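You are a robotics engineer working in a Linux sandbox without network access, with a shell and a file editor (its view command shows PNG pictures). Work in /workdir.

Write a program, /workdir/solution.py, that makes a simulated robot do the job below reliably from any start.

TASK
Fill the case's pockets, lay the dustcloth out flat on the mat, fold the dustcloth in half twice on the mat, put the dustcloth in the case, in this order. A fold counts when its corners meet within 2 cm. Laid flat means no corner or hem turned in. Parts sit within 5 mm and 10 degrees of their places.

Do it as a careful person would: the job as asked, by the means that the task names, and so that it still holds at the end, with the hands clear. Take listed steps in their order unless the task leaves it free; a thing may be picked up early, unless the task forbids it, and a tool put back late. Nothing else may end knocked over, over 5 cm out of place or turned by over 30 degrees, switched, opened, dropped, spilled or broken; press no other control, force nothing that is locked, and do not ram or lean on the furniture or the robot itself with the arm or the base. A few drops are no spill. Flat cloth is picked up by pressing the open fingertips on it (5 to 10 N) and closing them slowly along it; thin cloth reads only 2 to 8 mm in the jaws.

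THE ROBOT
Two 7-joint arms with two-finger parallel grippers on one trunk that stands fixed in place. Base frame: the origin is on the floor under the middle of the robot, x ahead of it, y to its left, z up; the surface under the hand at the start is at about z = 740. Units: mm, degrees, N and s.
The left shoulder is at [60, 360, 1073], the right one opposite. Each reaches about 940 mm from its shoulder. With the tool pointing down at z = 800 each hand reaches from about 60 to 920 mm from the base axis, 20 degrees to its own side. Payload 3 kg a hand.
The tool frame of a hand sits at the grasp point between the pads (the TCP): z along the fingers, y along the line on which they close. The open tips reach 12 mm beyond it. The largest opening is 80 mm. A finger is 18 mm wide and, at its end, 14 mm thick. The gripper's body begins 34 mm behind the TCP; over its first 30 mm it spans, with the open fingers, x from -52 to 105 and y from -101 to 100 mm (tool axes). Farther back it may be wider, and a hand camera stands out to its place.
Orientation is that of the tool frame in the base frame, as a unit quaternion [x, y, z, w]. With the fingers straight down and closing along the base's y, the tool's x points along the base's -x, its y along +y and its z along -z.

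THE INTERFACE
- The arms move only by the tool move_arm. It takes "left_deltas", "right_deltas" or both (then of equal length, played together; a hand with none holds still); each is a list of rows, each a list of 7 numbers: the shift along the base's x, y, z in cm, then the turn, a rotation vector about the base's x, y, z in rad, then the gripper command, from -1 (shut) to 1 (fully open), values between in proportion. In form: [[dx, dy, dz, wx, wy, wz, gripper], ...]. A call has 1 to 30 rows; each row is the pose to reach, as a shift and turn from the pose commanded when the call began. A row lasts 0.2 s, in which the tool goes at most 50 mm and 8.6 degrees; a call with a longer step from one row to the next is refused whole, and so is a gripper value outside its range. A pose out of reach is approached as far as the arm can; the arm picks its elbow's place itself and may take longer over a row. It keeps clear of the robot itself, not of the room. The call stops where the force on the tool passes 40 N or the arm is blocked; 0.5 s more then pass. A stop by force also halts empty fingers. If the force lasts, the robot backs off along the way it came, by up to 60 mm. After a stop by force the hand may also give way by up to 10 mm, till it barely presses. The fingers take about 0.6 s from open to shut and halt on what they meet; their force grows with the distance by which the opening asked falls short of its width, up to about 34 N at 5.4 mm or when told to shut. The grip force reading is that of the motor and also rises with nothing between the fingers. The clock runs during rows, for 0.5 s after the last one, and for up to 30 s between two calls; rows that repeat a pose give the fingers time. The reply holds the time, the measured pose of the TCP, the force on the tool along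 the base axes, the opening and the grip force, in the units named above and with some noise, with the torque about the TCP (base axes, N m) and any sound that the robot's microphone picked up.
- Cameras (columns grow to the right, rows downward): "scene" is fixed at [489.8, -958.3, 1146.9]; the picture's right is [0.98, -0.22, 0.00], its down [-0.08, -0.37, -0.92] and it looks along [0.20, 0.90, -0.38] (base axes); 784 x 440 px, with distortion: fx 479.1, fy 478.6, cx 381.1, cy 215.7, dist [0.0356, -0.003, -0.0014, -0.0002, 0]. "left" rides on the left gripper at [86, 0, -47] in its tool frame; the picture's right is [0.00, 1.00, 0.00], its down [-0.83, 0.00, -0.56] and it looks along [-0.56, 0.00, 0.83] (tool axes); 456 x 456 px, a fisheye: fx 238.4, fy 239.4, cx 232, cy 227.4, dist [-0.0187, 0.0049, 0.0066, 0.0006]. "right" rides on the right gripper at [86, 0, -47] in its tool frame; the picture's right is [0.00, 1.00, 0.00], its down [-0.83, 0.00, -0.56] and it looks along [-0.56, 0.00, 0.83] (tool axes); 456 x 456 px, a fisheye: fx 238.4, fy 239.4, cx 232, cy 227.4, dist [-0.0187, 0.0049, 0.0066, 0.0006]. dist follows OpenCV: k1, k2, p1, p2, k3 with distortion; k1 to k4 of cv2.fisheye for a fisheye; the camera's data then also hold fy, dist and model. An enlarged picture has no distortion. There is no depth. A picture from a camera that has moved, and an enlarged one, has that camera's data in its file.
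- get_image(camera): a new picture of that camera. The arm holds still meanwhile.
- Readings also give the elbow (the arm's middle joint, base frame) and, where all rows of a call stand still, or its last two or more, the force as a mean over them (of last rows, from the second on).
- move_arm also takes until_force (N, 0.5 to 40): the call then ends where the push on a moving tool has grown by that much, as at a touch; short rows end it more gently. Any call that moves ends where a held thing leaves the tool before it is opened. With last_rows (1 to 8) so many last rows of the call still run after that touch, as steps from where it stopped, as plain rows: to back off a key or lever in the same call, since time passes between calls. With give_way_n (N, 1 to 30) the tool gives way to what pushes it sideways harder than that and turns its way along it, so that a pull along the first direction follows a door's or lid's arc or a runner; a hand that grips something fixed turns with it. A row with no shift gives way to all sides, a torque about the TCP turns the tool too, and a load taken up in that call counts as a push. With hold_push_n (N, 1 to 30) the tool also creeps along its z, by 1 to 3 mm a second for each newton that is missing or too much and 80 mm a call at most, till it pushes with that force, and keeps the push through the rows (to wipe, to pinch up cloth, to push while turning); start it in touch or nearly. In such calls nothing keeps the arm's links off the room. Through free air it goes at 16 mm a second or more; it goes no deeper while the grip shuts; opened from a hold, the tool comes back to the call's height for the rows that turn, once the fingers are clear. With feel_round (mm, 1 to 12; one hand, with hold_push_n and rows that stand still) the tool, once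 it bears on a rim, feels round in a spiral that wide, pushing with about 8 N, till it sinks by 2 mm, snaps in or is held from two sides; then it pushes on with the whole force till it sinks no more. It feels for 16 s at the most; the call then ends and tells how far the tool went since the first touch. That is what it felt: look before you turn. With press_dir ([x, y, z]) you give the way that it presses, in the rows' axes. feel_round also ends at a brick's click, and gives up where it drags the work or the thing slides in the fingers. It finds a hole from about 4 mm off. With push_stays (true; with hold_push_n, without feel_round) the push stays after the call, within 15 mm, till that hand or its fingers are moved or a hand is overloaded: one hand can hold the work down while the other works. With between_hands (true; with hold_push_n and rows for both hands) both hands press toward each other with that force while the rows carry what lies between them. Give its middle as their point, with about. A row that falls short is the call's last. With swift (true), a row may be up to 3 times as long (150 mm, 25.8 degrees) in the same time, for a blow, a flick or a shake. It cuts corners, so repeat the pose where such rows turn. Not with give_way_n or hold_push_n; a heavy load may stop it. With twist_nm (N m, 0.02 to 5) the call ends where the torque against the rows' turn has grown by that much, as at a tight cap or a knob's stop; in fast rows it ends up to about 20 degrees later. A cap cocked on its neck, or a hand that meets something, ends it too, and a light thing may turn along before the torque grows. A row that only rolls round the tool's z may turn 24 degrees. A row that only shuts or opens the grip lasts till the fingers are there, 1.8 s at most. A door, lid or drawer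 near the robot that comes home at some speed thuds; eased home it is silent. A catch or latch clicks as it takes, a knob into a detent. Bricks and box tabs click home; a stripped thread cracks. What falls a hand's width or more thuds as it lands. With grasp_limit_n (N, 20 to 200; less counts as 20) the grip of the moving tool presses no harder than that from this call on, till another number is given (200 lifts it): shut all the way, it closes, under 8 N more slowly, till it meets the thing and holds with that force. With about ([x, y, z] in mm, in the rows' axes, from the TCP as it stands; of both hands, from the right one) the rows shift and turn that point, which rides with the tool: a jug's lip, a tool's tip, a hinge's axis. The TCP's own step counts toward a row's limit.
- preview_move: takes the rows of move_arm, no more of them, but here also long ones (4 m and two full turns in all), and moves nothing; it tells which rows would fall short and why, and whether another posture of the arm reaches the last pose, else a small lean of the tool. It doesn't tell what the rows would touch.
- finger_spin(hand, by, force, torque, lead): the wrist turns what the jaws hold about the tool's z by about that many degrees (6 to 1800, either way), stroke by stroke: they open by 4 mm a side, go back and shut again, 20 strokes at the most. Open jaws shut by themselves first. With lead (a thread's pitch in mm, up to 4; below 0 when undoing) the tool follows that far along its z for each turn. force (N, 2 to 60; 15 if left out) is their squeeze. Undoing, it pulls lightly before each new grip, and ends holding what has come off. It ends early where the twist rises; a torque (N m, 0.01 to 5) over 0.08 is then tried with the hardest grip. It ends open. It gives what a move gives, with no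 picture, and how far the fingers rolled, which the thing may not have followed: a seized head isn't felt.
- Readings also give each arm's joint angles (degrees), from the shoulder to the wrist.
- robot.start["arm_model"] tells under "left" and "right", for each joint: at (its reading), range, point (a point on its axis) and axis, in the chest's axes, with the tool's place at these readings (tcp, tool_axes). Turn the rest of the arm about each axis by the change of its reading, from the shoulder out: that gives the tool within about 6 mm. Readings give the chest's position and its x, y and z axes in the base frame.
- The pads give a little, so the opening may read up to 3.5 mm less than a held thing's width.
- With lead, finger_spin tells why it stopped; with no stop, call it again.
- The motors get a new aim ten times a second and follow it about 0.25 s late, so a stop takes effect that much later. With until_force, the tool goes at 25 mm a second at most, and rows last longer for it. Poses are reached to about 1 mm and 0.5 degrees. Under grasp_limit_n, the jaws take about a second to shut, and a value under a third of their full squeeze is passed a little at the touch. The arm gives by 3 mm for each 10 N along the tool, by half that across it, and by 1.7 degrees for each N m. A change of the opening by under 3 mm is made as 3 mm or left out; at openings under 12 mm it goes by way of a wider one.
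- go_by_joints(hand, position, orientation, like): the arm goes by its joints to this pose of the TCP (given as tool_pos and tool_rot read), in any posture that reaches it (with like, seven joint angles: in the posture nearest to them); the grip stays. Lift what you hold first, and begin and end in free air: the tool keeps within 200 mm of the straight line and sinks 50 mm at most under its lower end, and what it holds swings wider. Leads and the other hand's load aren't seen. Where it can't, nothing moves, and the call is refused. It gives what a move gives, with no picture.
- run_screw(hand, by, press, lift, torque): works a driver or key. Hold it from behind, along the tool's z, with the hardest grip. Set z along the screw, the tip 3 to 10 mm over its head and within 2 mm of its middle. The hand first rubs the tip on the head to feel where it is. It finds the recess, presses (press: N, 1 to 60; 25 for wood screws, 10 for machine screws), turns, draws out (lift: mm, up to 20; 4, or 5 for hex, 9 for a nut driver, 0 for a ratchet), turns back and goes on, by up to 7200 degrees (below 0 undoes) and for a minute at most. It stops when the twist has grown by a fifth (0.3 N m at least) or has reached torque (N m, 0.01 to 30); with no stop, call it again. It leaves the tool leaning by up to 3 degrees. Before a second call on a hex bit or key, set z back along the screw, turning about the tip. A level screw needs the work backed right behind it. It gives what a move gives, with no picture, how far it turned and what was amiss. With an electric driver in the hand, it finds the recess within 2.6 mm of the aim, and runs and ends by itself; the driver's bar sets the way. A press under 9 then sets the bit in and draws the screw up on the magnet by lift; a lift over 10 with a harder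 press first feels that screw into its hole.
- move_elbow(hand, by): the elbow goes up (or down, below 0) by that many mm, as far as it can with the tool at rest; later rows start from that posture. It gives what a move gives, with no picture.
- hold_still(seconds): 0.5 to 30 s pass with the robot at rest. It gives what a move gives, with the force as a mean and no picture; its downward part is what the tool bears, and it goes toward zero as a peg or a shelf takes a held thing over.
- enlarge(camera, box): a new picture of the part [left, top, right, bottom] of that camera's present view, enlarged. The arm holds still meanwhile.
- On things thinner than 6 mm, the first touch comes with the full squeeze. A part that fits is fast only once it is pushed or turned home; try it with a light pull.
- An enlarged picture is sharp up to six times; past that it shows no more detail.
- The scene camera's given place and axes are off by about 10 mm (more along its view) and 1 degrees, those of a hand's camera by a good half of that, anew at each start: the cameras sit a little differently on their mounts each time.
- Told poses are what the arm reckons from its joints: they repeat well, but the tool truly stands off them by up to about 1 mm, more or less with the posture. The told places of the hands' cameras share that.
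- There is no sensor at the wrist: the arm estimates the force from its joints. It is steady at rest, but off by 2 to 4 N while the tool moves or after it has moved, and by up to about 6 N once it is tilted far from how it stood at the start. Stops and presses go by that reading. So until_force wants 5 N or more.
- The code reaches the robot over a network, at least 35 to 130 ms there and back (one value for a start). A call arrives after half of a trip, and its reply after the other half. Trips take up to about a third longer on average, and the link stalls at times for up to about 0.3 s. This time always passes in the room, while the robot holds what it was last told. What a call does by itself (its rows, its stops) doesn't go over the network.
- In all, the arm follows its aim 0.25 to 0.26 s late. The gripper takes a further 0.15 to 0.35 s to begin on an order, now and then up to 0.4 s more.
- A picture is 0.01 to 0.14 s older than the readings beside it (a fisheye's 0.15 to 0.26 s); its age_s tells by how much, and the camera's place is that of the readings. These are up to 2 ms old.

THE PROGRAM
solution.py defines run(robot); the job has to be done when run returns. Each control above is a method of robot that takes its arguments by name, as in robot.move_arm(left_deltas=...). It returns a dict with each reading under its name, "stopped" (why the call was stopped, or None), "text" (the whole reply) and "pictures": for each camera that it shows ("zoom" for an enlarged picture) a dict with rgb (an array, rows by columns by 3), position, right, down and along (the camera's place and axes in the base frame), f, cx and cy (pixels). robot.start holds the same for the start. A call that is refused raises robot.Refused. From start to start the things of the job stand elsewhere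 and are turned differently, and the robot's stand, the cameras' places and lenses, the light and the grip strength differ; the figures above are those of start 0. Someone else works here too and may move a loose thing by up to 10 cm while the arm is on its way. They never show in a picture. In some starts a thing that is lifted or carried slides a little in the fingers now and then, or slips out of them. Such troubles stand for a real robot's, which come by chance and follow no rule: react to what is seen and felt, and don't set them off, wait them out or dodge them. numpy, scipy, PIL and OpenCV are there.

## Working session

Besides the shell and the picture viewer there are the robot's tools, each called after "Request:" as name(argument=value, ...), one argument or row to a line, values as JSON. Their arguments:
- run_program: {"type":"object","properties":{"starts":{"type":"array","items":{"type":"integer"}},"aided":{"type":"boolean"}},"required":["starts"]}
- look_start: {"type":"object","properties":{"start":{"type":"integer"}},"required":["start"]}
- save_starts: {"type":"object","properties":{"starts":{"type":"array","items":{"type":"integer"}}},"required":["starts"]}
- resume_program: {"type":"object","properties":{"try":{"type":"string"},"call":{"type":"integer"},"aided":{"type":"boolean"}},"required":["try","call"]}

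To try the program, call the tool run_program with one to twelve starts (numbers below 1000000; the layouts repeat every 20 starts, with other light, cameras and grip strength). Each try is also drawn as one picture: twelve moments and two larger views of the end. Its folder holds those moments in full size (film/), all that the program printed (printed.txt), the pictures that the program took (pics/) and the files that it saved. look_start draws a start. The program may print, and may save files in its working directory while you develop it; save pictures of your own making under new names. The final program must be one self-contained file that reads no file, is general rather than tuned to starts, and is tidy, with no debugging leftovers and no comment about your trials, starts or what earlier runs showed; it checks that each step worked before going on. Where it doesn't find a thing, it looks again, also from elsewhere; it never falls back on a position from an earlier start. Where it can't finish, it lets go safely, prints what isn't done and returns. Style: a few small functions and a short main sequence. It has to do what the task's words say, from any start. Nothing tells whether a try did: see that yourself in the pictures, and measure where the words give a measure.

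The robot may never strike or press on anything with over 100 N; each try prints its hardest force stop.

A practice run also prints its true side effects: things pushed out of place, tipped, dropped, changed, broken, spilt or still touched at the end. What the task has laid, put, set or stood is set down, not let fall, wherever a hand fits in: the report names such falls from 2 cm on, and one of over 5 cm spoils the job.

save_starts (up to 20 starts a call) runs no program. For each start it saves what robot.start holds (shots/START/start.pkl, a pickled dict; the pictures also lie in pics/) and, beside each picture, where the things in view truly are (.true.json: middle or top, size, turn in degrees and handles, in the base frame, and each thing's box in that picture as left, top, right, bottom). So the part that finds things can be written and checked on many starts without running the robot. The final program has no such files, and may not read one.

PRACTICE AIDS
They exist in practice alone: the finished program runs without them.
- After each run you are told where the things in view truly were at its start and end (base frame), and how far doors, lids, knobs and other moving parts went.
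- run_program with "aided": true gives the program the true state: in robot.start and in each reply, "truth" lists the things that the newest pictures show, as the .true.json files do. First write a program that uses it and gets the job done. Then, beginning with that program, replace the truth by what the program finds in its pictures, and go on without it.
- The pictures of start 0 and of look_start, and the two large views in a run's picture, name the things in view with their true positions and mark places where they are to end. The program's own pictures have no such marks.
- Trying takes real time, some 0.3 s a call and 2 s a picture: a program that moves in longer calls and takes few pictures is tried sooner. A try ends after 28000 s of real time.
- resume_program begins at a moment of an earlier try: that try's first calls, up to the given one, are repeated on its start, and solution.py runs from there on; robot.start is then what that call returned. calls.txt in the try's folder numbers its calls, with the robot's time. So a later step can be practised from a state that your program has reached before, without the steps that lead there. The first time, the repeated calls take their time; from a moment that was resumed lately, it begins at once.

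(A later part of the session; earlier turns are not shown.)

```bash
cd /workdir && wc -l dev/src/*.py && cat dev/src/70_fold.py
```

```text
  386 dev/src/10_core.py
  202 dev/src/20_things.py
  141 dev/src/30_bench.py
  304 dev/src/40_parts.py
  142 dev/src/45_hold.py
  120 dev/src/50_sight.py
  171 dev/src/60_flat.py
  175 dev/src/70_fold.py
   26 dev/src/80_main.py
 1667 total
# ---------------------------------------------------------------- folding the cloth and putting it away

STRIP_SIZE, PACKET_SIZE = (291.0, 176.0), (147.0, 176.0)
BITE_OFFSET = 10


def far_hand(bench):
    """The hand on whose side the mat lies. The first crease ends up on that side."""
    return bench.rig.right if bench.mat.at[1] < 0 else bench.rig.left


def draw_to_edge(bench, pose):
    """Slides the flat cloth to the table's edge, where both its long hems are in reach. Gives its pose."""
    goal = Pose(vec(bench.edge_x - 7 + SHORT_SIDE / 2, bench.mat.at[1] + 10 * far_hand(bench).side, 0), turn(0))
    for _ in range(4):
        slide_flat(bench, pose, goal)
        pose, gap = see_cloth(bench, goal.at + [40, 0, 0]).fit((SHORT_SIDE, LONG_SIDE))
        say("at edge?", gap, pose.at, pose.yaw, goal.at)
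        if gap > 14:
            break
        if abs(pose.at[0] - goal.at[0]) < 8 and abs(pose.at[1] - goal.at[1]) < 25 and abs(pose.yaw) < 5:
            return pose
    raise Mishap("the cloth would not slide flat")


def fold_once(bench, pose):
    """Lifts the cloth by the middles of its long hems, so that it hangs doubled, and lays it down sideways as a strip
    whose near end juts out over the table's edge."""
    def held(x, y, z, near_tilt, far_tilt, far_lean=9):
        return {hand: with_tips_at(hand, vec(bench.edge_x + x + reach, middle + way * y, z), tipped((0, lean, 0), tilt, -90 * way))
                for hand, reach, lean, tilt in ((near, 0, 12, near_tilt), (far, span, far_lean, far_tilt))}

    rig, far = bench.rig, far_hand(bench)
    near, way, middle = rig.other(far), far.side, np.clip(0, bench.mat.at[1] - 100, bench.mat.at[1] + 100)
    pinches = {near: Pinch(pose([12 - SHORT_SIDE / 2, -2 * way, 0]), (pose.yaw, 12, 0)),
               far: Pinch(pose([SHORT_SIDE / 2 - 10, -2 * way, 0]), (pose.yaw, 11, 0))}
    hover(rig, {hand: place.waypoint(hand) + vec(0, 100 * hand.side, 60, 0, 0, 0, 0) for hand, place in pinches.items()})
    rig.move({hand: [raised(place.waypoint(hand), 40)] for hand, place in pinches.items()})
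    pinch(rig, pinches)
    span = norm(far.pose(12 * UP) - near.pose(12 * UP))
    rig.move(together(held(-20, 30, 935, 0, 0)), speed=14)
    far.go(far.pose.at + [20, 0, 0], speed=2, until_force=5)
    rig.rest(0.5)
    span = norm(far.pose(12 * UP) - near.pose(12 * UP)) - 2
    say("span", span, near.reading("width"), far.reading("width"))
    rig.move(together(held(-3, -115, 930, 10, 25, 14)), speed=14, spin=3)
    rig.rest(1.0)
    rig.move(together(held(-3, -100, 905, 14, 25, 14), held(-3, 40, 778, 16, 20), held(-3, 90, 752, 16, 18)), speed=10, spin=3)
    release(rig, rig.hands, (0, 23 * way, 15), 20)
    rig.move({hand: [hand.toward(hand.pose.at + [0, 110 * hand.side, 20])] for hand in rig.hands})


def sides_at(cloth, x):
    """The y of the outline's left and right side near that x."""
    ys = cloth.outline[np.abs(cloth.outline[:, 0] - x) < 6, 1]
    if len(ys) == 0:
        raise Mishap("the cloth is not where it was laid")
    return ys.max(), ys.min()


def hook(rig, spots):
    """Gets a finger of either hand under the strip's jutting end, at the given spots, and grips it."""
    def hooking(x, z, out=0, opening=60):
        attitudes = {hand: tipped((85 * hand.side, 0, 0), 50, -5 * hand.side) for hand in rig.hands}
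        return {hand: hand.waypoint(vec(spots[hand][0] + x, spots[hand][1] + out * hand.side, z)
                                    - tool_turn(attitude).apply([0, -hand.side * opening / 2, 12]), attitude, opening)
                for hand, attitude in attitudes.items()}

    level = TABLE_Z + 3
    hover(rig, {hand: hand.waypoint(vec(500, spots[hand][1] + 150 * hand.side, 900), outward(hand), 60) for hand in rig.hands})
    rig.move(together(hooking(-34, level + 47, 100), hooking(-44, level - 31, 30)), speed=30)
    rig.move(together(hooking(-24, level - 35), hooking(-1, level - 35), hooking(-1, level - 21)), speed=10)
    rig.move(together(hooking(0, level)), speed=5)
    rig.move(together(*[hooking(0, level, 0, opening) for opening in (50, 40, 30, 20, 10, 0, 0, 0)]))
    say("hooked", rig.left.reading("width"), rig.right.reading("width"))
    if not all(map(has_cloth, rig.hands)):
        raise Mishap("the strip's end was missed")


def fold_again(bench):
    """Takes the strip's near end by both corners and lays it on the far end."""
    def held(share, z, tilt):
        return {hand: with_tips_at(hand, vec(start[hand] + share * (end[hand] - start[hand]), z),
                                   tipped(tipped(outward(hand), tilt, 0), 3.8, -90 * hand.side)) for hand in rig.hands}

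    rig, strip = bench.rig, see_cloth(bench, vec(700, 0, 0))
    far_x = np.percentile(strip.outline[strip.outline[:, 0] > strip.farthest(0)[0] - 15, 0], 60)
    near_sides, far_sides = sides_at(strip, bench.edge_x + 15), sides_at(strip, far_x - 25)
    say("strip", far_x, vec(near_sides), vec(far_sides))
    if not (8 < bench.edge_x + STRIP_SIZE[0] - far_x < 45 and all(150 < np.ptp(ys) < 186 for ys in (near_sides, far_sides))):
        raise Mishap("the first fold is not neat")
    hook(rig, {hand: vec(bench.edge_x - 6, y - 15 * hand.side) for hand, y in zip(rig.hands, near_sides)})
    start = {hand: hand.pose(12 * UP)[:2] for hand in rig.hands}
    hems = rig.hands.index(rig.other(far_hand(bench)))
    across = far_sides[hems] - near_sides[hems] - 2 * far_hand(bench).side
    end = {hand: vec(2 * far_x - STRIP_SIZE[0] - x - 18, y + across) for hand, (x, y) in start.items()}
    rig.move(together(held(0.03, 775, 48)), speed=12, spin=4)
    rig.move(together(held(0.2, 825, 35), held(0.45, 850, 15)), speed=12, spin=4)
    rig.move(together(held(0.7, 825, 0), held(0.9, 782, -5), held(1, 762, -5)), speed=12, spin=4)
    rig.move({hand: [hand.toward(opening=20)] * 3 + [hand.toward(hand.pose.at + shift, opening=20)
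                                                     for shift in ([2, 0, 35], [-20, 30 * hand.side, 90])] for hand in rig.hands}, speed=8)


def see_packet(bench, near):
    """The pose of the twice folded cloth, and by how much its corners miss, as told from how much too large it is."""
    cloth = see_cloth(bench, near)
    pose, gap = cloth.fit(PACKET_SIZE)
    excess = np.maximum(np.ptp(pose.inverse()(cloth.outline), axis=0)[:2] - PACKET_SIZE, 0)
    say("packet", gap, pose.at, pose.yaw, excess, norm(excess * [2, 1.3]))
    return pose, max(norm(excess * [2, 1.3]), 1.5 * gap)


def bite_crease(bench, pose):
    """Grips all four layers of the packet across its last crease: one finger pins them while the other turns the crease up."""
    rig, hand = bench.rig, bench.rig.right
    spot = pose([5 - PACKET_SIZE[0] / 2, -BITE_OFFSET * far_hand(bench).side, 0])
    goal = standing(hand, vec(spot[:2], bench.mat.at[2] + 0.6), (pose.yaw - 90, 0, 0), 50)
    hover(rig, {hand: raised(goal, 14)})
    rig.move({hand: [goal]}, speed=1.5)
    shut_slowly(rig, [hand], 22, heading(pose.yaw))
    if not has_cloth(hand):
        raise Slip("the folded cloth would not be gripped")


def tow_into_bay(bench, yaw):
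    """Tows the packet like a trailer, round a bend and in over the case's side wall. Lifted clear, it would sag into pleats."""
    def towing(point, way, tilt):
        way += bench.case.yaw
        return hand.waypoint(bench.case(point), tipped((way - 90, 0, 0), tilt, way))

    rig, hand, length = bench.rig, bench.rig.right, 100
    bay = BAY_MIDDLE + [0.7 * BITE_OFFSET * far_hand(bench).side, 0, 0]
    start, end = bench.case.inverse()(hand.pose.at + length * heading(yaw)), bay + [0, 140 + length, 0]
    bend, turning = vec(end[0], start[1], 0), []
    for share in np.linspace(0.1, 1, 10):
        before, after = start + share * (bend - start), bend + share * (end - bend)
        way = bearing(before - after)
        ahead = before + share * (after - before) - length * heading(way)
        turning.append(towing(vec(ahead[:2], np.interp(ahead[1] - bay[1], [140, 240, 330], [95, 68, 55])), way, 25))
    rig.move({hand: turning}, speed=10, spin=4)
    rig.move({hand: [towing(bay + [0, y, z], 90, tilt) for y, z, tilt in ((90, 88, 25), (30, 70, 20), (-30, 50, 12), (-75, 34, 0))]},
             speed=10, spin=3)
    release(rig, [hand], (0, -15, 10), 24)


def put_in_case(bench, tolerance):
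    locate_case(bench)
    pose, miss = see_packet(bench, vec(730, 0, 0))
    if miss > tolerance:
        raise Mishap("the cloth is not folded neatly")
    bite_crease(bench, pose)
    tow_into_bay(bench, pose.yaw)
    _, miss = see_packet(bench, bench.case(BAY_MIDDLE))
    beyond = np.abs(bench.case.inverse()(bench.cloth.outline) - BAY_MIDDLE)[:, :2] - vec(BAY_SIZE) / 2
    say("in bay", beyond.max(0))
    if beyond.max() > 10 or miss > tolerance:
        raise Mishap("the cloth does not lie neatly in the case")


def stow_cloth(bench):
    """Lays the cloth flat, folds it twice and puts it away, beginning anew if a step goes wrong."""
    for _ in range(3):
        pose = lay_flat(bench)
        checkpoint(bench, "cpflat")
        try:
            fold_once(bench, draw_to_edge(bench, pose))
            checkpoint(bench, "cpstrip")
            fold_again(bench)
            checkpoint(bench, "cppacket")
            put_in_case(bench, 30)
            return
        except Mishap as mishap:
            say("mishap", mishap)
            put_down(bench)
    raise Trouble("the dustcloth is not folded and in the case")
```

```bash
cd /workdir && cat dev/src/60_flat.py dev/src/45_hold.py
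```

```text
# ---------------------------------------------------------------- laying the cloth flat

def trail(bench, hand):
    """Lifts the cloth clear with one hand and draws it out along the table, so that a corner trails last."""
    rig, side = bench.rig, hand.side
    start, end = bench.lane - 150 * side, bench.lane + (350 if side > 0 else -200)
    hanging = tipped(outward(hand), 30, -45 * side)
    hover(rig, {rig.other(hand): aside(rig.other(hand))})
    rig.move({hand: [hand.toward(hand.pose.at + 120 * UP), hand.waypoint(vec(660, start + 200 * side, 1210), hanging),
                     hand.waypoint(vec(670, start, 1195), hanging)]}, speed=30)
    rig.rest(0.5)
    rig.move({hand: [hand.waypoint(vec(670, end, 785), outward(hand))]}, speed=25)


def abreast(bench, spacing, x, z):
    """Both hands side by side across the lane, leaning forward as far as that reach needs."""
    return {hand: hand.waypoint(vec(x, bench.lane + hand.side * spacing / 2, z),
                                tipped(outward(hand) + [0, 8, 0], np.clip((x - 740) / 4.5, 0, 28), 0)) for hand in bench.rig.hands}


def stretch(bench, x, z):
    """Lifts the cloth with both hands and draws them apart till it is taut. Gives their spacing."""
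    rig = bench.rig
    spacing = norm(rig.left.pose.at - rig.right.pose.at) - 10
    rig.move(together({hand: hand.toward(hand.pose.at + 50 * UP) for hand in rig.hands},
                      abreast(bench, spacing, 690, 940), abreast(bench, spacing, x, z)), speed=24)
    rig.move(together(abreast(bench, 470, x, z)), speed=2.5, until_force=6)
    rig.rest(0.5)
    say("stretch", spacing + 10, norm(rig.left.pose.at - rig.right.pose.at), rig.left.reading("width"), rig.right.reading("width"))
    if not all(map(has_cloth, rig.hands)):
        raise Slip("the cloth slipped as it was stretched")
    return norm(rig.left.pose.at - rig.right.pose.at) - 4


def pinch_any(bench, tips, hands):
    """Pinches the first of the tips that one of the hands can get at. Gives that hand."""
    for tip in tips:
        for hand in hands:
            place = tip_pinch(bench, hand, tip)
            if place:
                if len(hands) > 1:
                    hover(bench.rig, {bench.rig.other(hand): aside(bench.rig.other(hand))})
                grasp(bench.rig, {hand: place})
                return hand
    raise Mishap("no tip of the cloth is in reach")


def open_by_diagonal(bench, cloth):
    """Gets hold of two opposite corners and lays the cloth down doubled, so that all four corners show."""
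    rig, tips = bench.rig, sorted(cloth.tips, key=lambda tip: -tip.likeness)
    for enough in 395, 375, 350:
        hand = pinch_any(bench, tips, rig.hands)
        trail(bench, hand)
        cloth = see_cloth(bench, vec(700, bench.lane - 20 * hand.side, 0))
        tips = sorted(cloth.tips, key=lambda tip: -norm(tip.at - hand.pose.at) - 20 * tip.likeness)
        say("tail", *[vec(tip.at[:2], tip.way, norm((tip.at - hand.pose.at)[:2]), tip.likeness) for tip in tips[:2]])
        if tips and norm((tips[0].at - hand.pose.at)[:2]) > enough:
            pinch_any(bench, tips[:1], [rig.other(hand)])
            spacing = stretch(bench, 850, 1010)
            rig.move(together(abreast(bench, spacing, 860, 960), abreast(bench, spacing, 600, 765)), speed=18)
            release(rig, rig.hands)
            return
        release(rig, [hand])


def corner_pinch(bench, hand, cloth, tip, along, inward):
    """A pinch across the hem at a corner that lies open, or else None."""
    for inset in 11, 18:
        start, way = tip.at + inset * along, bearing(-along)
        if cloth.covers(start - 4 * along + np.arange(12, 66, 6)[:, None] * inward).all():
            place = plan_pinch(bench, hand, start + 31 * inward, way, inward)
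            return place if place and abs(place.attitude[0] - way) < 25 else None
    return None


def plan_hem(bench, cloth):
    """The best pinches at the ends of a long hem that lies on top, and whether both ends lie open; or None."""
    plans = []
    for ends in combinations(sorted(cloth.tips, key=lambda tip: -tip.at[1]), 2):
        span = ends[0].at - ends[1].at
        if 298 < norm(span) < 370 and span[1] > 0.55 * norm(span):
            share, course = cloth.hem_between(*ends)
            across = np.cross(UP, unit(span))
            across *= np.sign(cloth.covers(course + 30 * across).mean() - cloth.covers(course - 30 * across).mean() + 1e-3)
            pinches, open_ends = {}, 0
            for hand, tip, stripe in zip(bench.rig.hands, ends, (course, course[::-1])):
                along = unit(stripe[25] - stripe[3])
                inward = np.cross(UP, along) * np.sign(np.cross(UP, along) @ across)
                place = corner_pinch(bench, hand, cloth, tip, along, inward)
                pinches[hand], open_ends = place or tip_pinch(bench, hand, tip), open_ends + bool(place)
            say("hem", ends[0].at[:2], ends[1].at[:2], round(float(share), 2), norm(span), open_ends, all(pinches.values()))
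            if share > 0.7 and all(pinches.values()):
                merit = 3 * share + 0.2 * open_ends + norm(span) / 150 - course[:, 0].mean() / 600
                plans.append((merit, pinches, open_ends == 2 and norm(span) > 325))
    return max(plans, key=lambda plan: plan[0])[1:] if plans else None


def slide(bench, corners, goals, end):
    """Presses on the left and right corner of the near (-1) or far (1) hem and draws these to their goals."""
    def track(hand, corner, goal):
        for inset, (facing, lean) in product((20, 32, 48), ((0, 22), (20, 22), (0, 34), (20, 34), (40, 22), (40, 34), (70, 15))):
            spots = np.linspace(corner, goal, 12) + [18 if end < 0 else -12, -inset * hand.side, 0]
            on_mat = (vec(MAT_SIZE) / 2 - np.abs(bench.mat.inverse()(spots)[:, :2])).min(1)
            spots[:, 2] = np.interp(on_mat, [0, 12], [TABLE_Z, bench.mat.at[2]]) - 1.5
            path = [standing(hand, spot, (facing * hand.side, lean, 0), 0) for spot in spots]
            if all(hand.reaches(w[:3], w[3:6], 14) and bench.overlap(heights, hull_at(w)) < 5 for w in path):
                return path
        raise Mishap("the cloth's corners are out of reach")

    rig, heights = bench.rig, bench.heights(10)
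    tracks = {hand: track(hand, corner, goal) for hand, corner, goal in zip(rig.hands, corners, goals)}
    say("slide", np.array(corners)[:, :2].ravel(), np.array(goals)[:, :2].ravel(), *[t[0][3:5] for t in tracks.values()])
    hover(rig, {hand: raised(path[0], 14) for hand, path in tracks.items()})
    rig.move({hand: path[:1] * 2 for hand, path in tracks.items()}, speed=2)
    say("press", rig.left.reading("contact_force"), rig.right.reading("contact_force"))
    rig.move({hand: path + path[-1:] for hand, path in tracks.items()}, speed=8)
    say("slid", rig.left.reading("contact_force"), rig.right.reading("contact_force"))
    rig.move({hand: [raised(path[-1], 30)] for hand, path in tracks.items()}, speed=10)


def hem_corners(pose, end):
    """The left and the right corner of the flat cloth's near (-1) or far (1) hem."""
    return pose([[end * SHORT_SIDE / 2, side * LONG_SIDE / 2, 0] for side in (1, -1)])


def slide_flat(bench, pose, goal):
    """Draws the flat cloth to a new pose by the hem that leads."""
    end = 1 if goal.at[0] > pose.at[0] else -1
    slide(bench, hem_corners(pose, end), hem_corners(goal, end), end)


def flat_place(bench):
    return Pose(vec(bench.mat.at[0] - 15, bench.lane, bench.mat.at[2]), turn(0))


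def lay_by_hem(bench, pinches, neat):
    """Hangs the cloth from a long hem and lays it down. Held neatly, it is let go with that hem hanging over the table's
    edge, where the pinched creases fall open, and is then drawn back onto the mat. Otherwise the free hem is laid nearest."""
    rig, edge = bench.rig, bench.edge_x
    grasp(rig, pinches)
    spacing = stretch(bench, 820 if neat else edge + 40, 1065)
    if neat and spacing > 305:
        rig.move(together(*[abreast(bench, spacing, x, z) for x, z in ((820, 1020), (edge + 5, 790), (edge - 45, 755))]), speed=20)
        release(rig, rig.hands, (-20, 0, 30), 50)
        cloth = see_cloth(bench, flat_place(bench).at)
        slide(bench, [cloth.farthest(45), cloth.farthest(-45)], hem_corners(flat_place(bench), 1), 1)
    else:
        rig.move(together(*[abreast(bench, spacing, x, z) for x, z in ((edge + 10, 1018), (edge + 305, 780))]), speed=20)
        release(rig, rig.hands)


def lay_flat(bench):
    """Works on the cloth till it lies flat and square on the mat. Gives its pose."""
    for _ in range(12):
        cloth = see_cloth(bench, bench.cloth.middle if bench.cloth else bench.mat.at + [-30, 300, 0])
        pose, gap = cloth.fit((SHORT_SIDE, LONG_SIDE))
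        over_mat = (np.abs(bench.mat.inverse()(cloth.outline)[:, :2]) - vec(MAT_SIZE) / 2).max()
        say("flat?", gap, pose.at, pose.yaw, over_mat)
        try:
            if gap < 9 and abs(pose.yaw) < 25:
                if over_mat < 0:
                    return pose
                slide_flat(bench, pose, flat_place(bench))
            elif hem := plan_hem(bench, cloth):
                lay_by_hem(bench, *hem)
            else:
                open_by_diagonal(bench, cloth)
        except Mishap as mishap:
            say("mishap", mishap)
            put_down(bench)
    raise Trouble("the dustcloth could not be laid flat")
# ---------------------------------------------------------------- holding the cloth

HOVER_Z, PINCH_OPENING = 860.0, 44.0


@dataclass
class Pinch:
    """Where and how the fingers are set on the cloth, or astride it; a wider second try moves that place inward."""
    at: np.ndarray
    attitude: tuple
    inward: np.ndarray = 0.0
    astride: bool = False

    def waypoint(self, hand, opening=PINCH_OPENING):
        at = self.at + self.inward * (opening - PINCH_OPENING) / 2
        return standing(hand, vec(at[:2], TABLE_Z), self.attitude, opening)


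def pressing(push):
    return {"hold_push_n": push, "press_dir": [0, 0, -1]} if push else {}


def has_cloth(hand):
    return hand.opening == 0 and hand.reading("width") > 0.6


def with_tips_at(hand, point, attitude):
    return hand.waypoint(point - tool_turn(attitude).apply(12 * UP), attitude, 0)


def standing(hand, point, attitude, opening):
    """The waypoint that has the fingertips' lowest edge on a point."""
    return hand.waypoint(point - tool_turn(attitude).apply([-9 * np.sign(attitude[1]), 0, 12]), attitude, opening)


def outward(hand):
    return vec(90 * hand.side, 0, 0)


def aside(hand):
    return hand.waypoint(vec(565, 350 * hand.side, 1030), (60 * hand.side, 0, 0))


def hover(rig, goals):
    """Takes empty hands up, across and down to their waypoints."""
    def lifted(waypoint):
        return raised(waypoint, max(HOVER_Z - waypoint[2], 0))

    for hand in goals:
        hand.raise_elbow()
    rig.move({hand: [lifted(hand.here), lifted(goal), goal] for hand, goal in goals.items()})


def together(*stations):
    """The paths of both hands through stations that each give a waypoint for either hand."""
    return {hand: [station[hand] for station in stations] for hand in stations[0]}


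def shut_slowly(rig, hands, push, drift=0.0):
    """Shuts the fingers while they press on the cloth, or only skim the bench if there is no push, and lifts them a little."""
    def rows(hand, width):
        return [hand.toward(hand.pose.at + drift * min(step, width) / 2 + (0 if push else 0.3) * UP,
                            opening=max(width - step, 0) * (width > 12)) for step in steps]

    for _ in range(5):
        steps = vec(0, 0, 0, np.arange(0, max(hand.reading("width") for hand in hands) + 8, 4))
        try:
            rig.play({hand: rows(hand, hand.reading("width")) for hand in hands}, **pressing(push))
            break
        except Mishap as mishap:
            push *= isinstance(mishap, Slip)
    with suppress(Slip):
        rig.play({hand: [hand.toward(hand.pose.at + z * UP, opening=0) for z in (5, 10, 15, 20)] for hand in hands})
    say("shut", push, *[(hand.name, float(hand.reading("width"))) for hand in hands])


def pinch(rig, pinches):
    """Pinches the cloth with hands that are already over their places, and again more widely where one gets none."""
    for opening in PINCH_OPENING, 54, 64:
        goals = {hand: place.waypoint(hand, opening) for hand, place in pinches.items() if not has_cloth(hand)}
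        rig.move({hand: [raised(goal, 22)] * 3 + [raised(goal, 10)] for hand, goal in goals.items()}, speed=15)
        skims = {hand: pinches[hand].astride and opening == PINCH_OPENING for hand in goals}
        for astride in set(skims.values()):
            hands = [hand for hand in goals if skims[hand] == astride]
            rig.move({hand: [raised(goals[hand], -2)] for hand in hands}, speed=1.5, until_force=6)
            say("touch", astride, *[hand.pose.at[2] - goals[hand][2] for hand in hands])
            shut_slowly(rig, hands, 0 if astride else 9)
        if all(map(has_cloth, pinches)):
            return
    raise Mishap("the cloth would not be pinched")


def plan_pinch(bench, hand, at, way, inward):
    """A pinch with the camera side toward a compass direction, or as near to it as reach and room allow, or None."""
    heights = bench.heights(6)
    for twist in 0, 20, -20, 180, 40, -40, 160, 200, 140, 220:
        pads = np.array([Pose(at, turn(way + twist))(lattice([-6, 0, 6], [24 * side, 30 * side], [0])) for side in (1, -1)])
        for lean in 0, 12, 24, -15:
            place = Pinch(at, (way + twist, lean, 0), inward, bench.cloth.covers(pads).mean(1).max() < 0.3)
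            low = raised(place.waypoint(hand), 6)
            on_table = pads[..., 0].min() > bench.edge_x + 3 and at[1] < bench.wall_y - 130
            if on_table and hand.reaches(low[:3], low[3:6], 5) and bench.overlap(heights, hull_at(low)) <= 0:
                return place
    return None


def tip_pinch(bench, hand, tip):
    inward = -heading(tip.way)
    return plan_pinch(bench, hand, tip.at + 31 * inward, tip.way, inward)


def grasp(rig, pinches):
    say("grasp", *[(hand.name, vec(place.at[:2], place.attitude[:2]).round()) for hand, place in pinches.items()])
    hover(rig, {hand: raised(place.waypoint(hand), 60) for hand, place in pinches.items()})
    pinch(rig, pinches)


def release(rig, hands, away=(0, 0, 15), opening=40):
    """Opens the fingers, draws them off the cloth and lifts them."""
    rig.move({hand: [hand.toward(opening=opening)] * 3 + [hand.toward(hand.pose.at + away + z * UP, opening=opening) for z in (0, 60)]
              for hand in hands}, speed=12)


def put_down(bench):
    """After a mishap: clears the free hands away, and lets what the others still hold down on the mat."""
    rig = bench.rig
    holders = [hand for hand in rig.hands if has_cloth(hand)]
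    for hand in set(rig.hands) - set(holders):
        with suppress(Mishap):
            back = [-40 * (hand.pose.at[0] < bench.edge_x), 0, 10]
            rig.move({hand: [hand.toward(opening=50)] * 3 + [hand.toward(hand.pose.at + back, opening=50)]})
        with suppress(Mishap):
            hover(rig, {hand: aside(hand)})
    if any(hand.pose.at[2] > 800 or hand.pose.at[0] < bench.edge_x + 15 for hand in holders):
        shift = vec(690, bench.lane, 0) - np.mean([hand.pose.at for hand in holders], 0)
        with suppress(Mishap):
            rig.move({hand: [hand.toward(vec(hand.pose.at[:2], max(hand.pose.at[2], 900)))] +
                      [hand.toward(vec((hand.pose.at + shift)[:2] + [x, 0], z)) for x, z in ((60, 980), (-70, 790))]
                      for hand in holders}, speed=20)
    if holders:
        with suppress(Mishap):
            release(rig, holders)
```

```bash
cd /workdir && cat dev/src/10_core.py
```

```text
"""Fill the kit case's pockets, spread the dustcloth, fold it twice and stow it in the case.

Lengths are in mm and angles in degrees, in the robot's base frame. A hand's attitude is (facing, lean, roll):
the compass direction of its camera side, how far the fingers lean that way, and their sideways lean.
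"""
from contextlib import suppress
from dataclasses import dataclass
from functools import cached_property
from itertools import combinations, product

import cv2
import numpy as np
from scipy.ndimage import maximum_filter1d
from scipy.optimize import least_squares
from scipy.spatial.transform import Rotation

UP = np.array([0.0, 0.0, 1.0])
LENS = np.array([86.0, 0.0, -47.0])
CAMERA_AXES = np.array([[0, 1, 0], [-0.8275, 0, -0.5615], [-0.5615, 0, 0.8275]])
GAZE = np.array([-0.37, 0.0, 0.93])
FULL_OPENING = 80.0
NO_LOAD = np.zeros((0, 3))


class Trouble(Exception):
    """A step has failed in a way that the program cannot mend."""


class Mishap(Exception):
    """Something has slipped or was not where it seemed, so that the step has to be taken up anew."""


class Slip(Mishap):
    """A held thing has left the fingers."""


# ---------------------------------------------------------------- geometry

def vec(*parts):
    return np.hstack(parts).astype(float)


def norm(v):
    return np.linalg.norm(v, axis=-1)


def unit(v):
    return v / np.maximum(norm(v), 1e-9)[..., None]


def heading(angle):
    return np.stack([np.cos(np.radians(angle)), np.sin(np.radians(angle)), np.zeros_like(angle)], -1)


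def bearing(v):
    return np.degrees(np.arctan2(v[..., 1], v[..., 0]))


def wrap(angle, period=360):
    return (angle + period / 2) % period - period / 2


def turn(yaw, pitch=0.0, roll=0.0):
    return Rotation.from_euler("ZYX", [yaw, pitch, roll], degrees=True)


def tool_turn(attitude):
    return Rotation.from_euler("ZXY", [attitude[0], attitude[2], -attitude[1]], degrees=True) * turn(0, 0, 180)


def attitude_of(rot):
    facing, roll, pitch = (rot * turn(0, 0, 180)).as_euler("ZXY", degrees=True)
    return vec(facing, -pitch, roll)


def tipped(attitude, angle, way):
    """The attitude with the fingers swung by an angle toward a compass direction."""
    return attitude_of(Rotation.from_rotvec(np.radians(angle) * heading(way - 90.0)) * tool_turn(attitude))


def raised(waypoint, height):
    return waypoint + vec(0, 0, height, 0, 0, 0, 0)


def lattice(xs, ys, zs):
    return np.stack(np.meshgrid(xs, ys, zs, indexing="ij"), -1).reshape(-1, 3).astype(float)


def disc(radius):
    return cv2.getStructuringElement(cv2.MORPH_ELLIPSE, (2 * radius + 1, 2 * radius + 1))


def filled_hull(shape, px):
    hull = cv2.convexHull(np.round(np.clip(px, -1e4, 1e4) * 16).astype(np.int32))
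    return cv2.fillConvexPoly(np.zeros(shape[:2], np.uint8), hull, 1, shift=4) > 0


def grown(mask, radius):
    """The mask widened by so many pixels, or narrowed if below zero."""
    return (cv2.dilate if radius > 0 else cv2.erode)(mask.astype(np.uint8), disc(abs(int(radius)))) > 0


def block(x, y, z):
    """The corners of a box of this size that stands on the origin."""
    return lattice([-x / 2, x / 2], [-y / 2, y / 2], [0, z])


def rings(*levels, sides=36):
    """Points on circles about the z axis, each given as (radius, height)."""
    return np.vstack([radius * heading(np.arange(sides) * 360 / sides) + z * UP for radius, z in levels])


@dataclass
class Pose:
    at: np.ndarray
    rot: Rotation

    def __call__(self, points):
        return np.asarray(points) @ self.rot.as_matrix().T + self.at

    def __mul__(self, other):
        return Pose(self(other.at), self.rot * other.rot)

    def inverse(self):
        return Pose(-self.rot.inv().apply(self.at), self.rot.inv())

    @property
    def yaw(self):
        return bearing(self.rot.apply([1, 0, 0]))


class Plan:
    """A level raster about a point, for pictures and heights as seen from straight above."""

    def __init__(self, centre, half_x, half_y, cell):
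        self.origin, self.cell = vec(centre[0] + half_x, centre[1] + half_y, centre[2]), cell
        self.shape = int(2 * half_x / cell), int(2 * half_y / cell)

    def world(self, px):
        px = np.asarray(px, float)
        return self.origin - self.cell * np.stack([px[..., 1], px[..., 0], 0 * px[..., 0]], -1)

    def pixels(self, points):
        return (self.origin - np.asarray(points))[..., 1::-1] / self.cell

    @cached_property
    def points(self):
        return self.world(np.dstack(np.indices(self.shape)[::-1]))

    def read(self, raster, points):
        px = np.clip(np.round(self.pixels(points)).astype(int), 0, np.array(self.shape[::-1]) - 1)
        return raster[px[..., 1], px[..., 0]]

    def footprint(self, points):
        return filled_hull(self.shape, self.pixels(points))


# ---------------------------------------------------------------- cameras

class View:
    """A picture with its camera; mount is the camera's true offset (shift, rotation vector) from its told place."""

    def __init__(self, picture, mount, grey=(1, 1, 1)):
        self.rgb, self.grey = np.ascontiguousarray(picture["rgb"]), np.float32(grey)
        self.focal = vec(picture["f"], picture.get("fy", picture["f"]))
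        self.centre = vec(picture["cx"], picture["cy"])
        self.dist = np.array(picture["dist"], float) if picture.get("model") == "fisheye" else None
        axes = np.array([picture["right"], picture["down"], picture["along"]], float).T
        self.told = Pose(vec(picture["position"]), Rotation.from_matrix(axes))
        self.remount(mount)

    def remount(self, mount):
        pose = self.told * Pose(mount[:3], Rotation.from_rotvec(mount[3:]))
        self.at, self.axes = pose.at, pose.rot.as_matrix()

    def pixels(self, points):
        seen = (np.asarray(points, float) - self.at) @ self.axes
        across, depth = seen[..., :2], seen[..., 2]
        if self.dist is None:
            return across / np.maximum(depth, 1e-3)[..., None] * self.focal + self.centre
        angle = np.minimum(np.arctan2(norm(across), depth), 1.4)
        radius = angle * np.polyval(vec(self.dist[::-1], 1), angle ** 2)
        return unit(across) * radius[..., None] * self.focal + self.centre

    def own_rays(self, px):
        flat = ((np.asarray(px, float) - self.centre) / self.focal).reshape(-1, 1, 2)
        if self.dist is not None:
            flat = cv2.fisheye.undistortPoints(flat, np.eye(3), self.dist)
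        return unit(np.c_[flat.reshape(-1, 2), np.ones(len(flat))])

    def rays(self, px):
        return self.own_rays(px) @ self.axes.T

    def on_level(self, px, z):
        rays = self.rays(px)
        return self.at + rays * ((z - self.at[2]) / np.minimum(rays[:, 2:], -1e-3))

    def cast(self, points, z):
        """Where the points seem to lie on a level."""
        return self.at + (points - self.at) * ((z - self.at[2]) / np.minimum(points[:, 2:] - self.at[2], -30))

    def sample(self, points, image=None):
        px = self.pixels(points).astype(np.float32)
        return cv2.remap(self.rgb if image is None else image, px[..., 0], px[..., 1], cv2.INTER_LINEAR)

    def colours(self, plan=None, blur=0.8):
        """White-balanced hue, saturation and brightness (the median being 1) of the picture or of its plan."""
        rgb = cv2.GaussianBlur(self.rgb / self.grey, (0, 0), blur)
        hue, saturation, value = cv2.split(cv2.cvtColor(self.sample(plan.points, rgb) if plan else rgb, cv2.COLOR_RGB2HSV))
        return hue, saturation, value / np.median(value[value > 0])

    def clear(self, points):
        """Which points are in the picture and not behind the camera's own hand, if that is open."""
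        ray = unit((np.asarray(points, float) - self.at) @ self.axes)
        px = self.pixels(points)
        down = np.degrees(np.arctan2(ray[..., 1], ray[..., 2]))
        inside = np.all((px > 2) & (px < vec(self.rgb.shape[1::-1]) - 3), -1)
        return inside & (ray[..., 2] > 0.57) & ((down < 9) | ((down < 31) & (np.abs(ray[..., 0]) < 0.23)))


def fit_mount(views, plan):
    """The camera offset that makes rays to the same features meet best, or None if too few features match."""
    sift, found = cv2.SIFT_create(contrastThreshold=0.015, enable_precise_upscale=True), []
    for view in views:
        grey = cv2.cvtColor(view.sample(plan.points), cv2.COLOR_RGB2GRAY)
        keys, codes = sift.detectAndCompute(grey, cv2.erode(view.clear(plan.points).astype(np.uint8), disc(4)))
        if len(keys) > 1:
            places = plan.world([key.pt for key in keys])
            found.append((view, view.own_rays(view.pixels(places)), places, codes))
    pairs = []
    for i, (one, rays, places, codes) in enumerate(found):
        for other, other_rays, other_places, other_codes in found[:i]:
            same = [(a.queryIdx, a.trainIdx) for a, b in cv2.BFMatcher().knnMatch(codes, other_codes, k=2)
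                    if a.distance < 0.75 * b.distance and norm(places[a.queryIdx] - other_places[a.trainIdx]) < 60]
            if same:
                pairs.append((one, rays[np.array(same)[:, 0]], other, other_rays[np.array(same)[:, 1]]))

    def gaps(mount):
        for view in views:
            view.remount(mount)
        normals = [np.cross(a @ one.axes.T, b @ other.axes.T) for one, a, other, b in pairs]
        return vec(*[n @ (pair[0].at - pair[2].at) / np.maximum(norm(n), 0.02) for n, pair in zip(normals, pairs)],
                   mount / [20, 20, 20, 0.04, 0.04, 0.04])

    mount = np.zeros(6)
    for scale in (3, 1, 0.4):
        mount = least_squares(gaps, mount, loss="cauchy", f_scale=scale, x_scale=[1, 1, 1, .005, .005, .005]).x
    return mount if np.sum(np.abs(gaps(mount)) < 1) > 60 else None


# ---------------------------------------------------------------- arms

class Hand:
    """One arm with its gripper and camera. A waypoint is (x, y, z, facing, lean, roll, opening)."""

    def __init__(self, rig, name, side):
        self.rig, self.name, self.side = rig, name, side
        self.shoulder = vec(rig.readings["chest position"]) + [60, 360 * side, 0]
        self.opening, self.mount, self.grey = FULL_OPENING, np.zeros(6), np.ones(3)

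    def reading(self, what):
        return np.array(self.rig.readings[f"{self.name}_{what}"], float)

    @property
    def pose(self):
        return Pose(self.reading("tool_pos"), Rotation.from_quat(self.reading("tool_rot")))

    @property
    def here(self):
        return self.waypoint(self.pose.at, attitude_of(self.pose.rot))

    def wrist_middle(self, at):
        """The facing at which the last joint is in the middle of its range."""
        return bearing(vec(at) - self.shoulder) + 135 * self.side

    def waypoint(self, at, attitude, opening=None):
        middle = self.wrist_middle(at)
        return vec(at, middle + wrap(attitude[0] - middle), attitude[1:], self.opening if opening is None else opening)

    def overreach(self, at, attitude):
        """By how much the wrist would be farther from the shoulder than a nearly straight arm allows."""
        along = tool_turn(attitude).apply(UP)
        flange = at - 207 * along - self.shoulder
        return np.hypot(flange @ along, norm(np.cross(flange, along)) - 88) - 700

    def reaches(self, at, attitude, slack=0):
        return self.overreach(at, attitude) < slack and abs(wrap(attitude[0] - self.wrist_middle(at))) < 155

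    def drawn_in(self, waypoint):
        """The waypoint, brought level toward the shoulder if it lies beyond the arm's length."""
        for _ in range(3):
            excess = max(self.overreach(waypoint[:3], waypoint[3:6]) - 18, 0)
            waypoint = vec(waypoint[:2] - excess * unit(waypoint[:2] - self.shoulder[:2]), waypoint[2:])
        return waypoint

    def is_at(self, waypoint):
        askew = (tool_turn(waypoint[3:6]) * self.pose.rot.inv()).magnitude()
        return norm(self.pose.at - waypoint[:3]) < 8 and np.degrees(askew) < 3

    def toward(self, at=None, attitude=None, opening=None):
        here = self.here
        return self.waypoint(here[:3] if at is None else at, here[3:6] if attitude is None else attitude, opening)

    def go(self, at=None, attitude=None, opening=None, **options):
        return self.rig.move({self: [self.toward(at, attitude, opening)]}, **options)

    def raise_elbow(self):
        """Brings the elbow back up if it has wandered sideways, toward the wall or the joints' limits."""
        sideways = unit(np.cross(UP, self.pose(-207 * UP) - self.shoulder))
        if abs((self.reading("elbow") - self.shoulder) @ sideways) > 60:
            say("elbow", self.name, (self.reading("elbow") - self.shoulder) @ sideways)
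            self.rig.readings, self.rig.rested = self.rig.robot.move_elbow(hand=self.name, by=200), False
            say("elbow", self.name, (self.reading("elbow") - self.shoulder) @ sideways, self.reading("joint angles"))

    def gazing(self, target, distance, attitude):
        """The waypoint from which the camera sees the target well clear of the fingers."""
        return self.waypoint(target - tool_turn(attitude).apply(LENS + distance * GAZE), attitude)

    def look(self, around=None):
        """A picture from the hand at rest: the whole view, or the part that holds the given points, enlarged."""
        if not self.rig.rested:
            self.rig.rest(0.5)
        if around is None:
            picture = self.rig.robot.get_image(camera=self.name)["pictures"][self.name]
        else:
            lens = self.rig.robot.start["pictures"][self.name]
            axes = self.pose.rot * Rotation.from_matrix(CAMERA_AXES.T)
            px = View({**lens, "position": self.pose(LENS), **dict(zip(("right", "down", "along"), axes.as_matrix().T))},
                      self.mount).pixels(around)
            side = min(lens["rgb"].shape[:2])
            half = np.clip(np.ptp(px, axis=0).max() / 2, 40, side / 2)
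            middle = np.clip((px.min(0) + px.max(0)) / 2, half, side - half)
            box = [int(edge) for edge in vec(middle - half, middle + half)]
            picture = self.rig.robot.enlarge(camera=self.name, box=box)["pictures"]["zoom"]
        return View(picture, self.mount, self.grey)


class Rig:
    """The robot with its latest readings."""

    def __init__(self, robot):
        self.robot, self.readings, self.rested = robot, robot.start, False
        self.left, self.right = Hand(self, "left", 1), Hand(self, "right", -1)
        self.hands = self.left, self.right

    def other(self, hand):
        return self.left if hand is self.right else self.right

    def rest(self, seconds):
        self.readings, self.rested = self.robot.hold_still(seconds=seconds), True

    def play(self, rows, **options):
        """Runs the hands through their waypoints, one a row; tells whether they got through without the touch asked for."""
        deltas = {}
        for hand, points in rows.items():
            pose = hand.pose
            deltas[hand.name + "_deltas"] = [
                vec((p[:3] - pose.at) / 10, (tool_turn(p[3:6]) * pose.rot.inv()).as_rotvec(),
                    np.clip(2 * p[6] / FULL_OPENING - 1, -1, 1)).tolist() for p in points]
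            hand.opening = points[-1][6]
        try:
            self.readings, self.rested = self.robot.move_arm(**deltas, **options), False
        except self.robot.Refused as refusal:
            raise Mishap(refusal) from refusal
        stop = self.readings["stopped"]
        if stop and "left the tool" in stop:
            raise Slip(stop)
        if stop and ("its limit" in stop or not options.keys() & {"until_force", "feel_round"}):
            raise Mishap(stop)
        return not stop

    def move(self, paths, speed=40.0, spin=6.5, **options):
        """Moves the hands together along paths with equally many waypoints, at speed mm and spin degrees a row."""
        corners = np.array([[hand.here, *path] for hand, path in paths.items()]).swapaxes(0, 1)
        rows = []
        for start, end in zip(corners, corners[1:]):
            way = end - start
            swing = np.hypot(np.abs(way[:, 3]) + np.abs(way[:, 5]), way[:, 4])
            count = int(np.ceil(max(norm(way[:, :3]).max() / speed, swing.max() / spin, 1)))
            rows += [[hand.drawn_in(w) for hand, w in zip(paths, start + way * k / count)] for k in range(1, count + 1)]
        for chunk in np.array_split(np.array(rows), -(-len(rows) // 30)):
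            if not self.play(dict(zip(paths, chunk.swapaxes(0, 1))), **options):
                return False
            if "hold_push_n" not in options and not all(hand.is_at(w) for hand, w in zip(paths, chunk[-1])):
                raise Mishap("a pose was out of reach")
        return True
```

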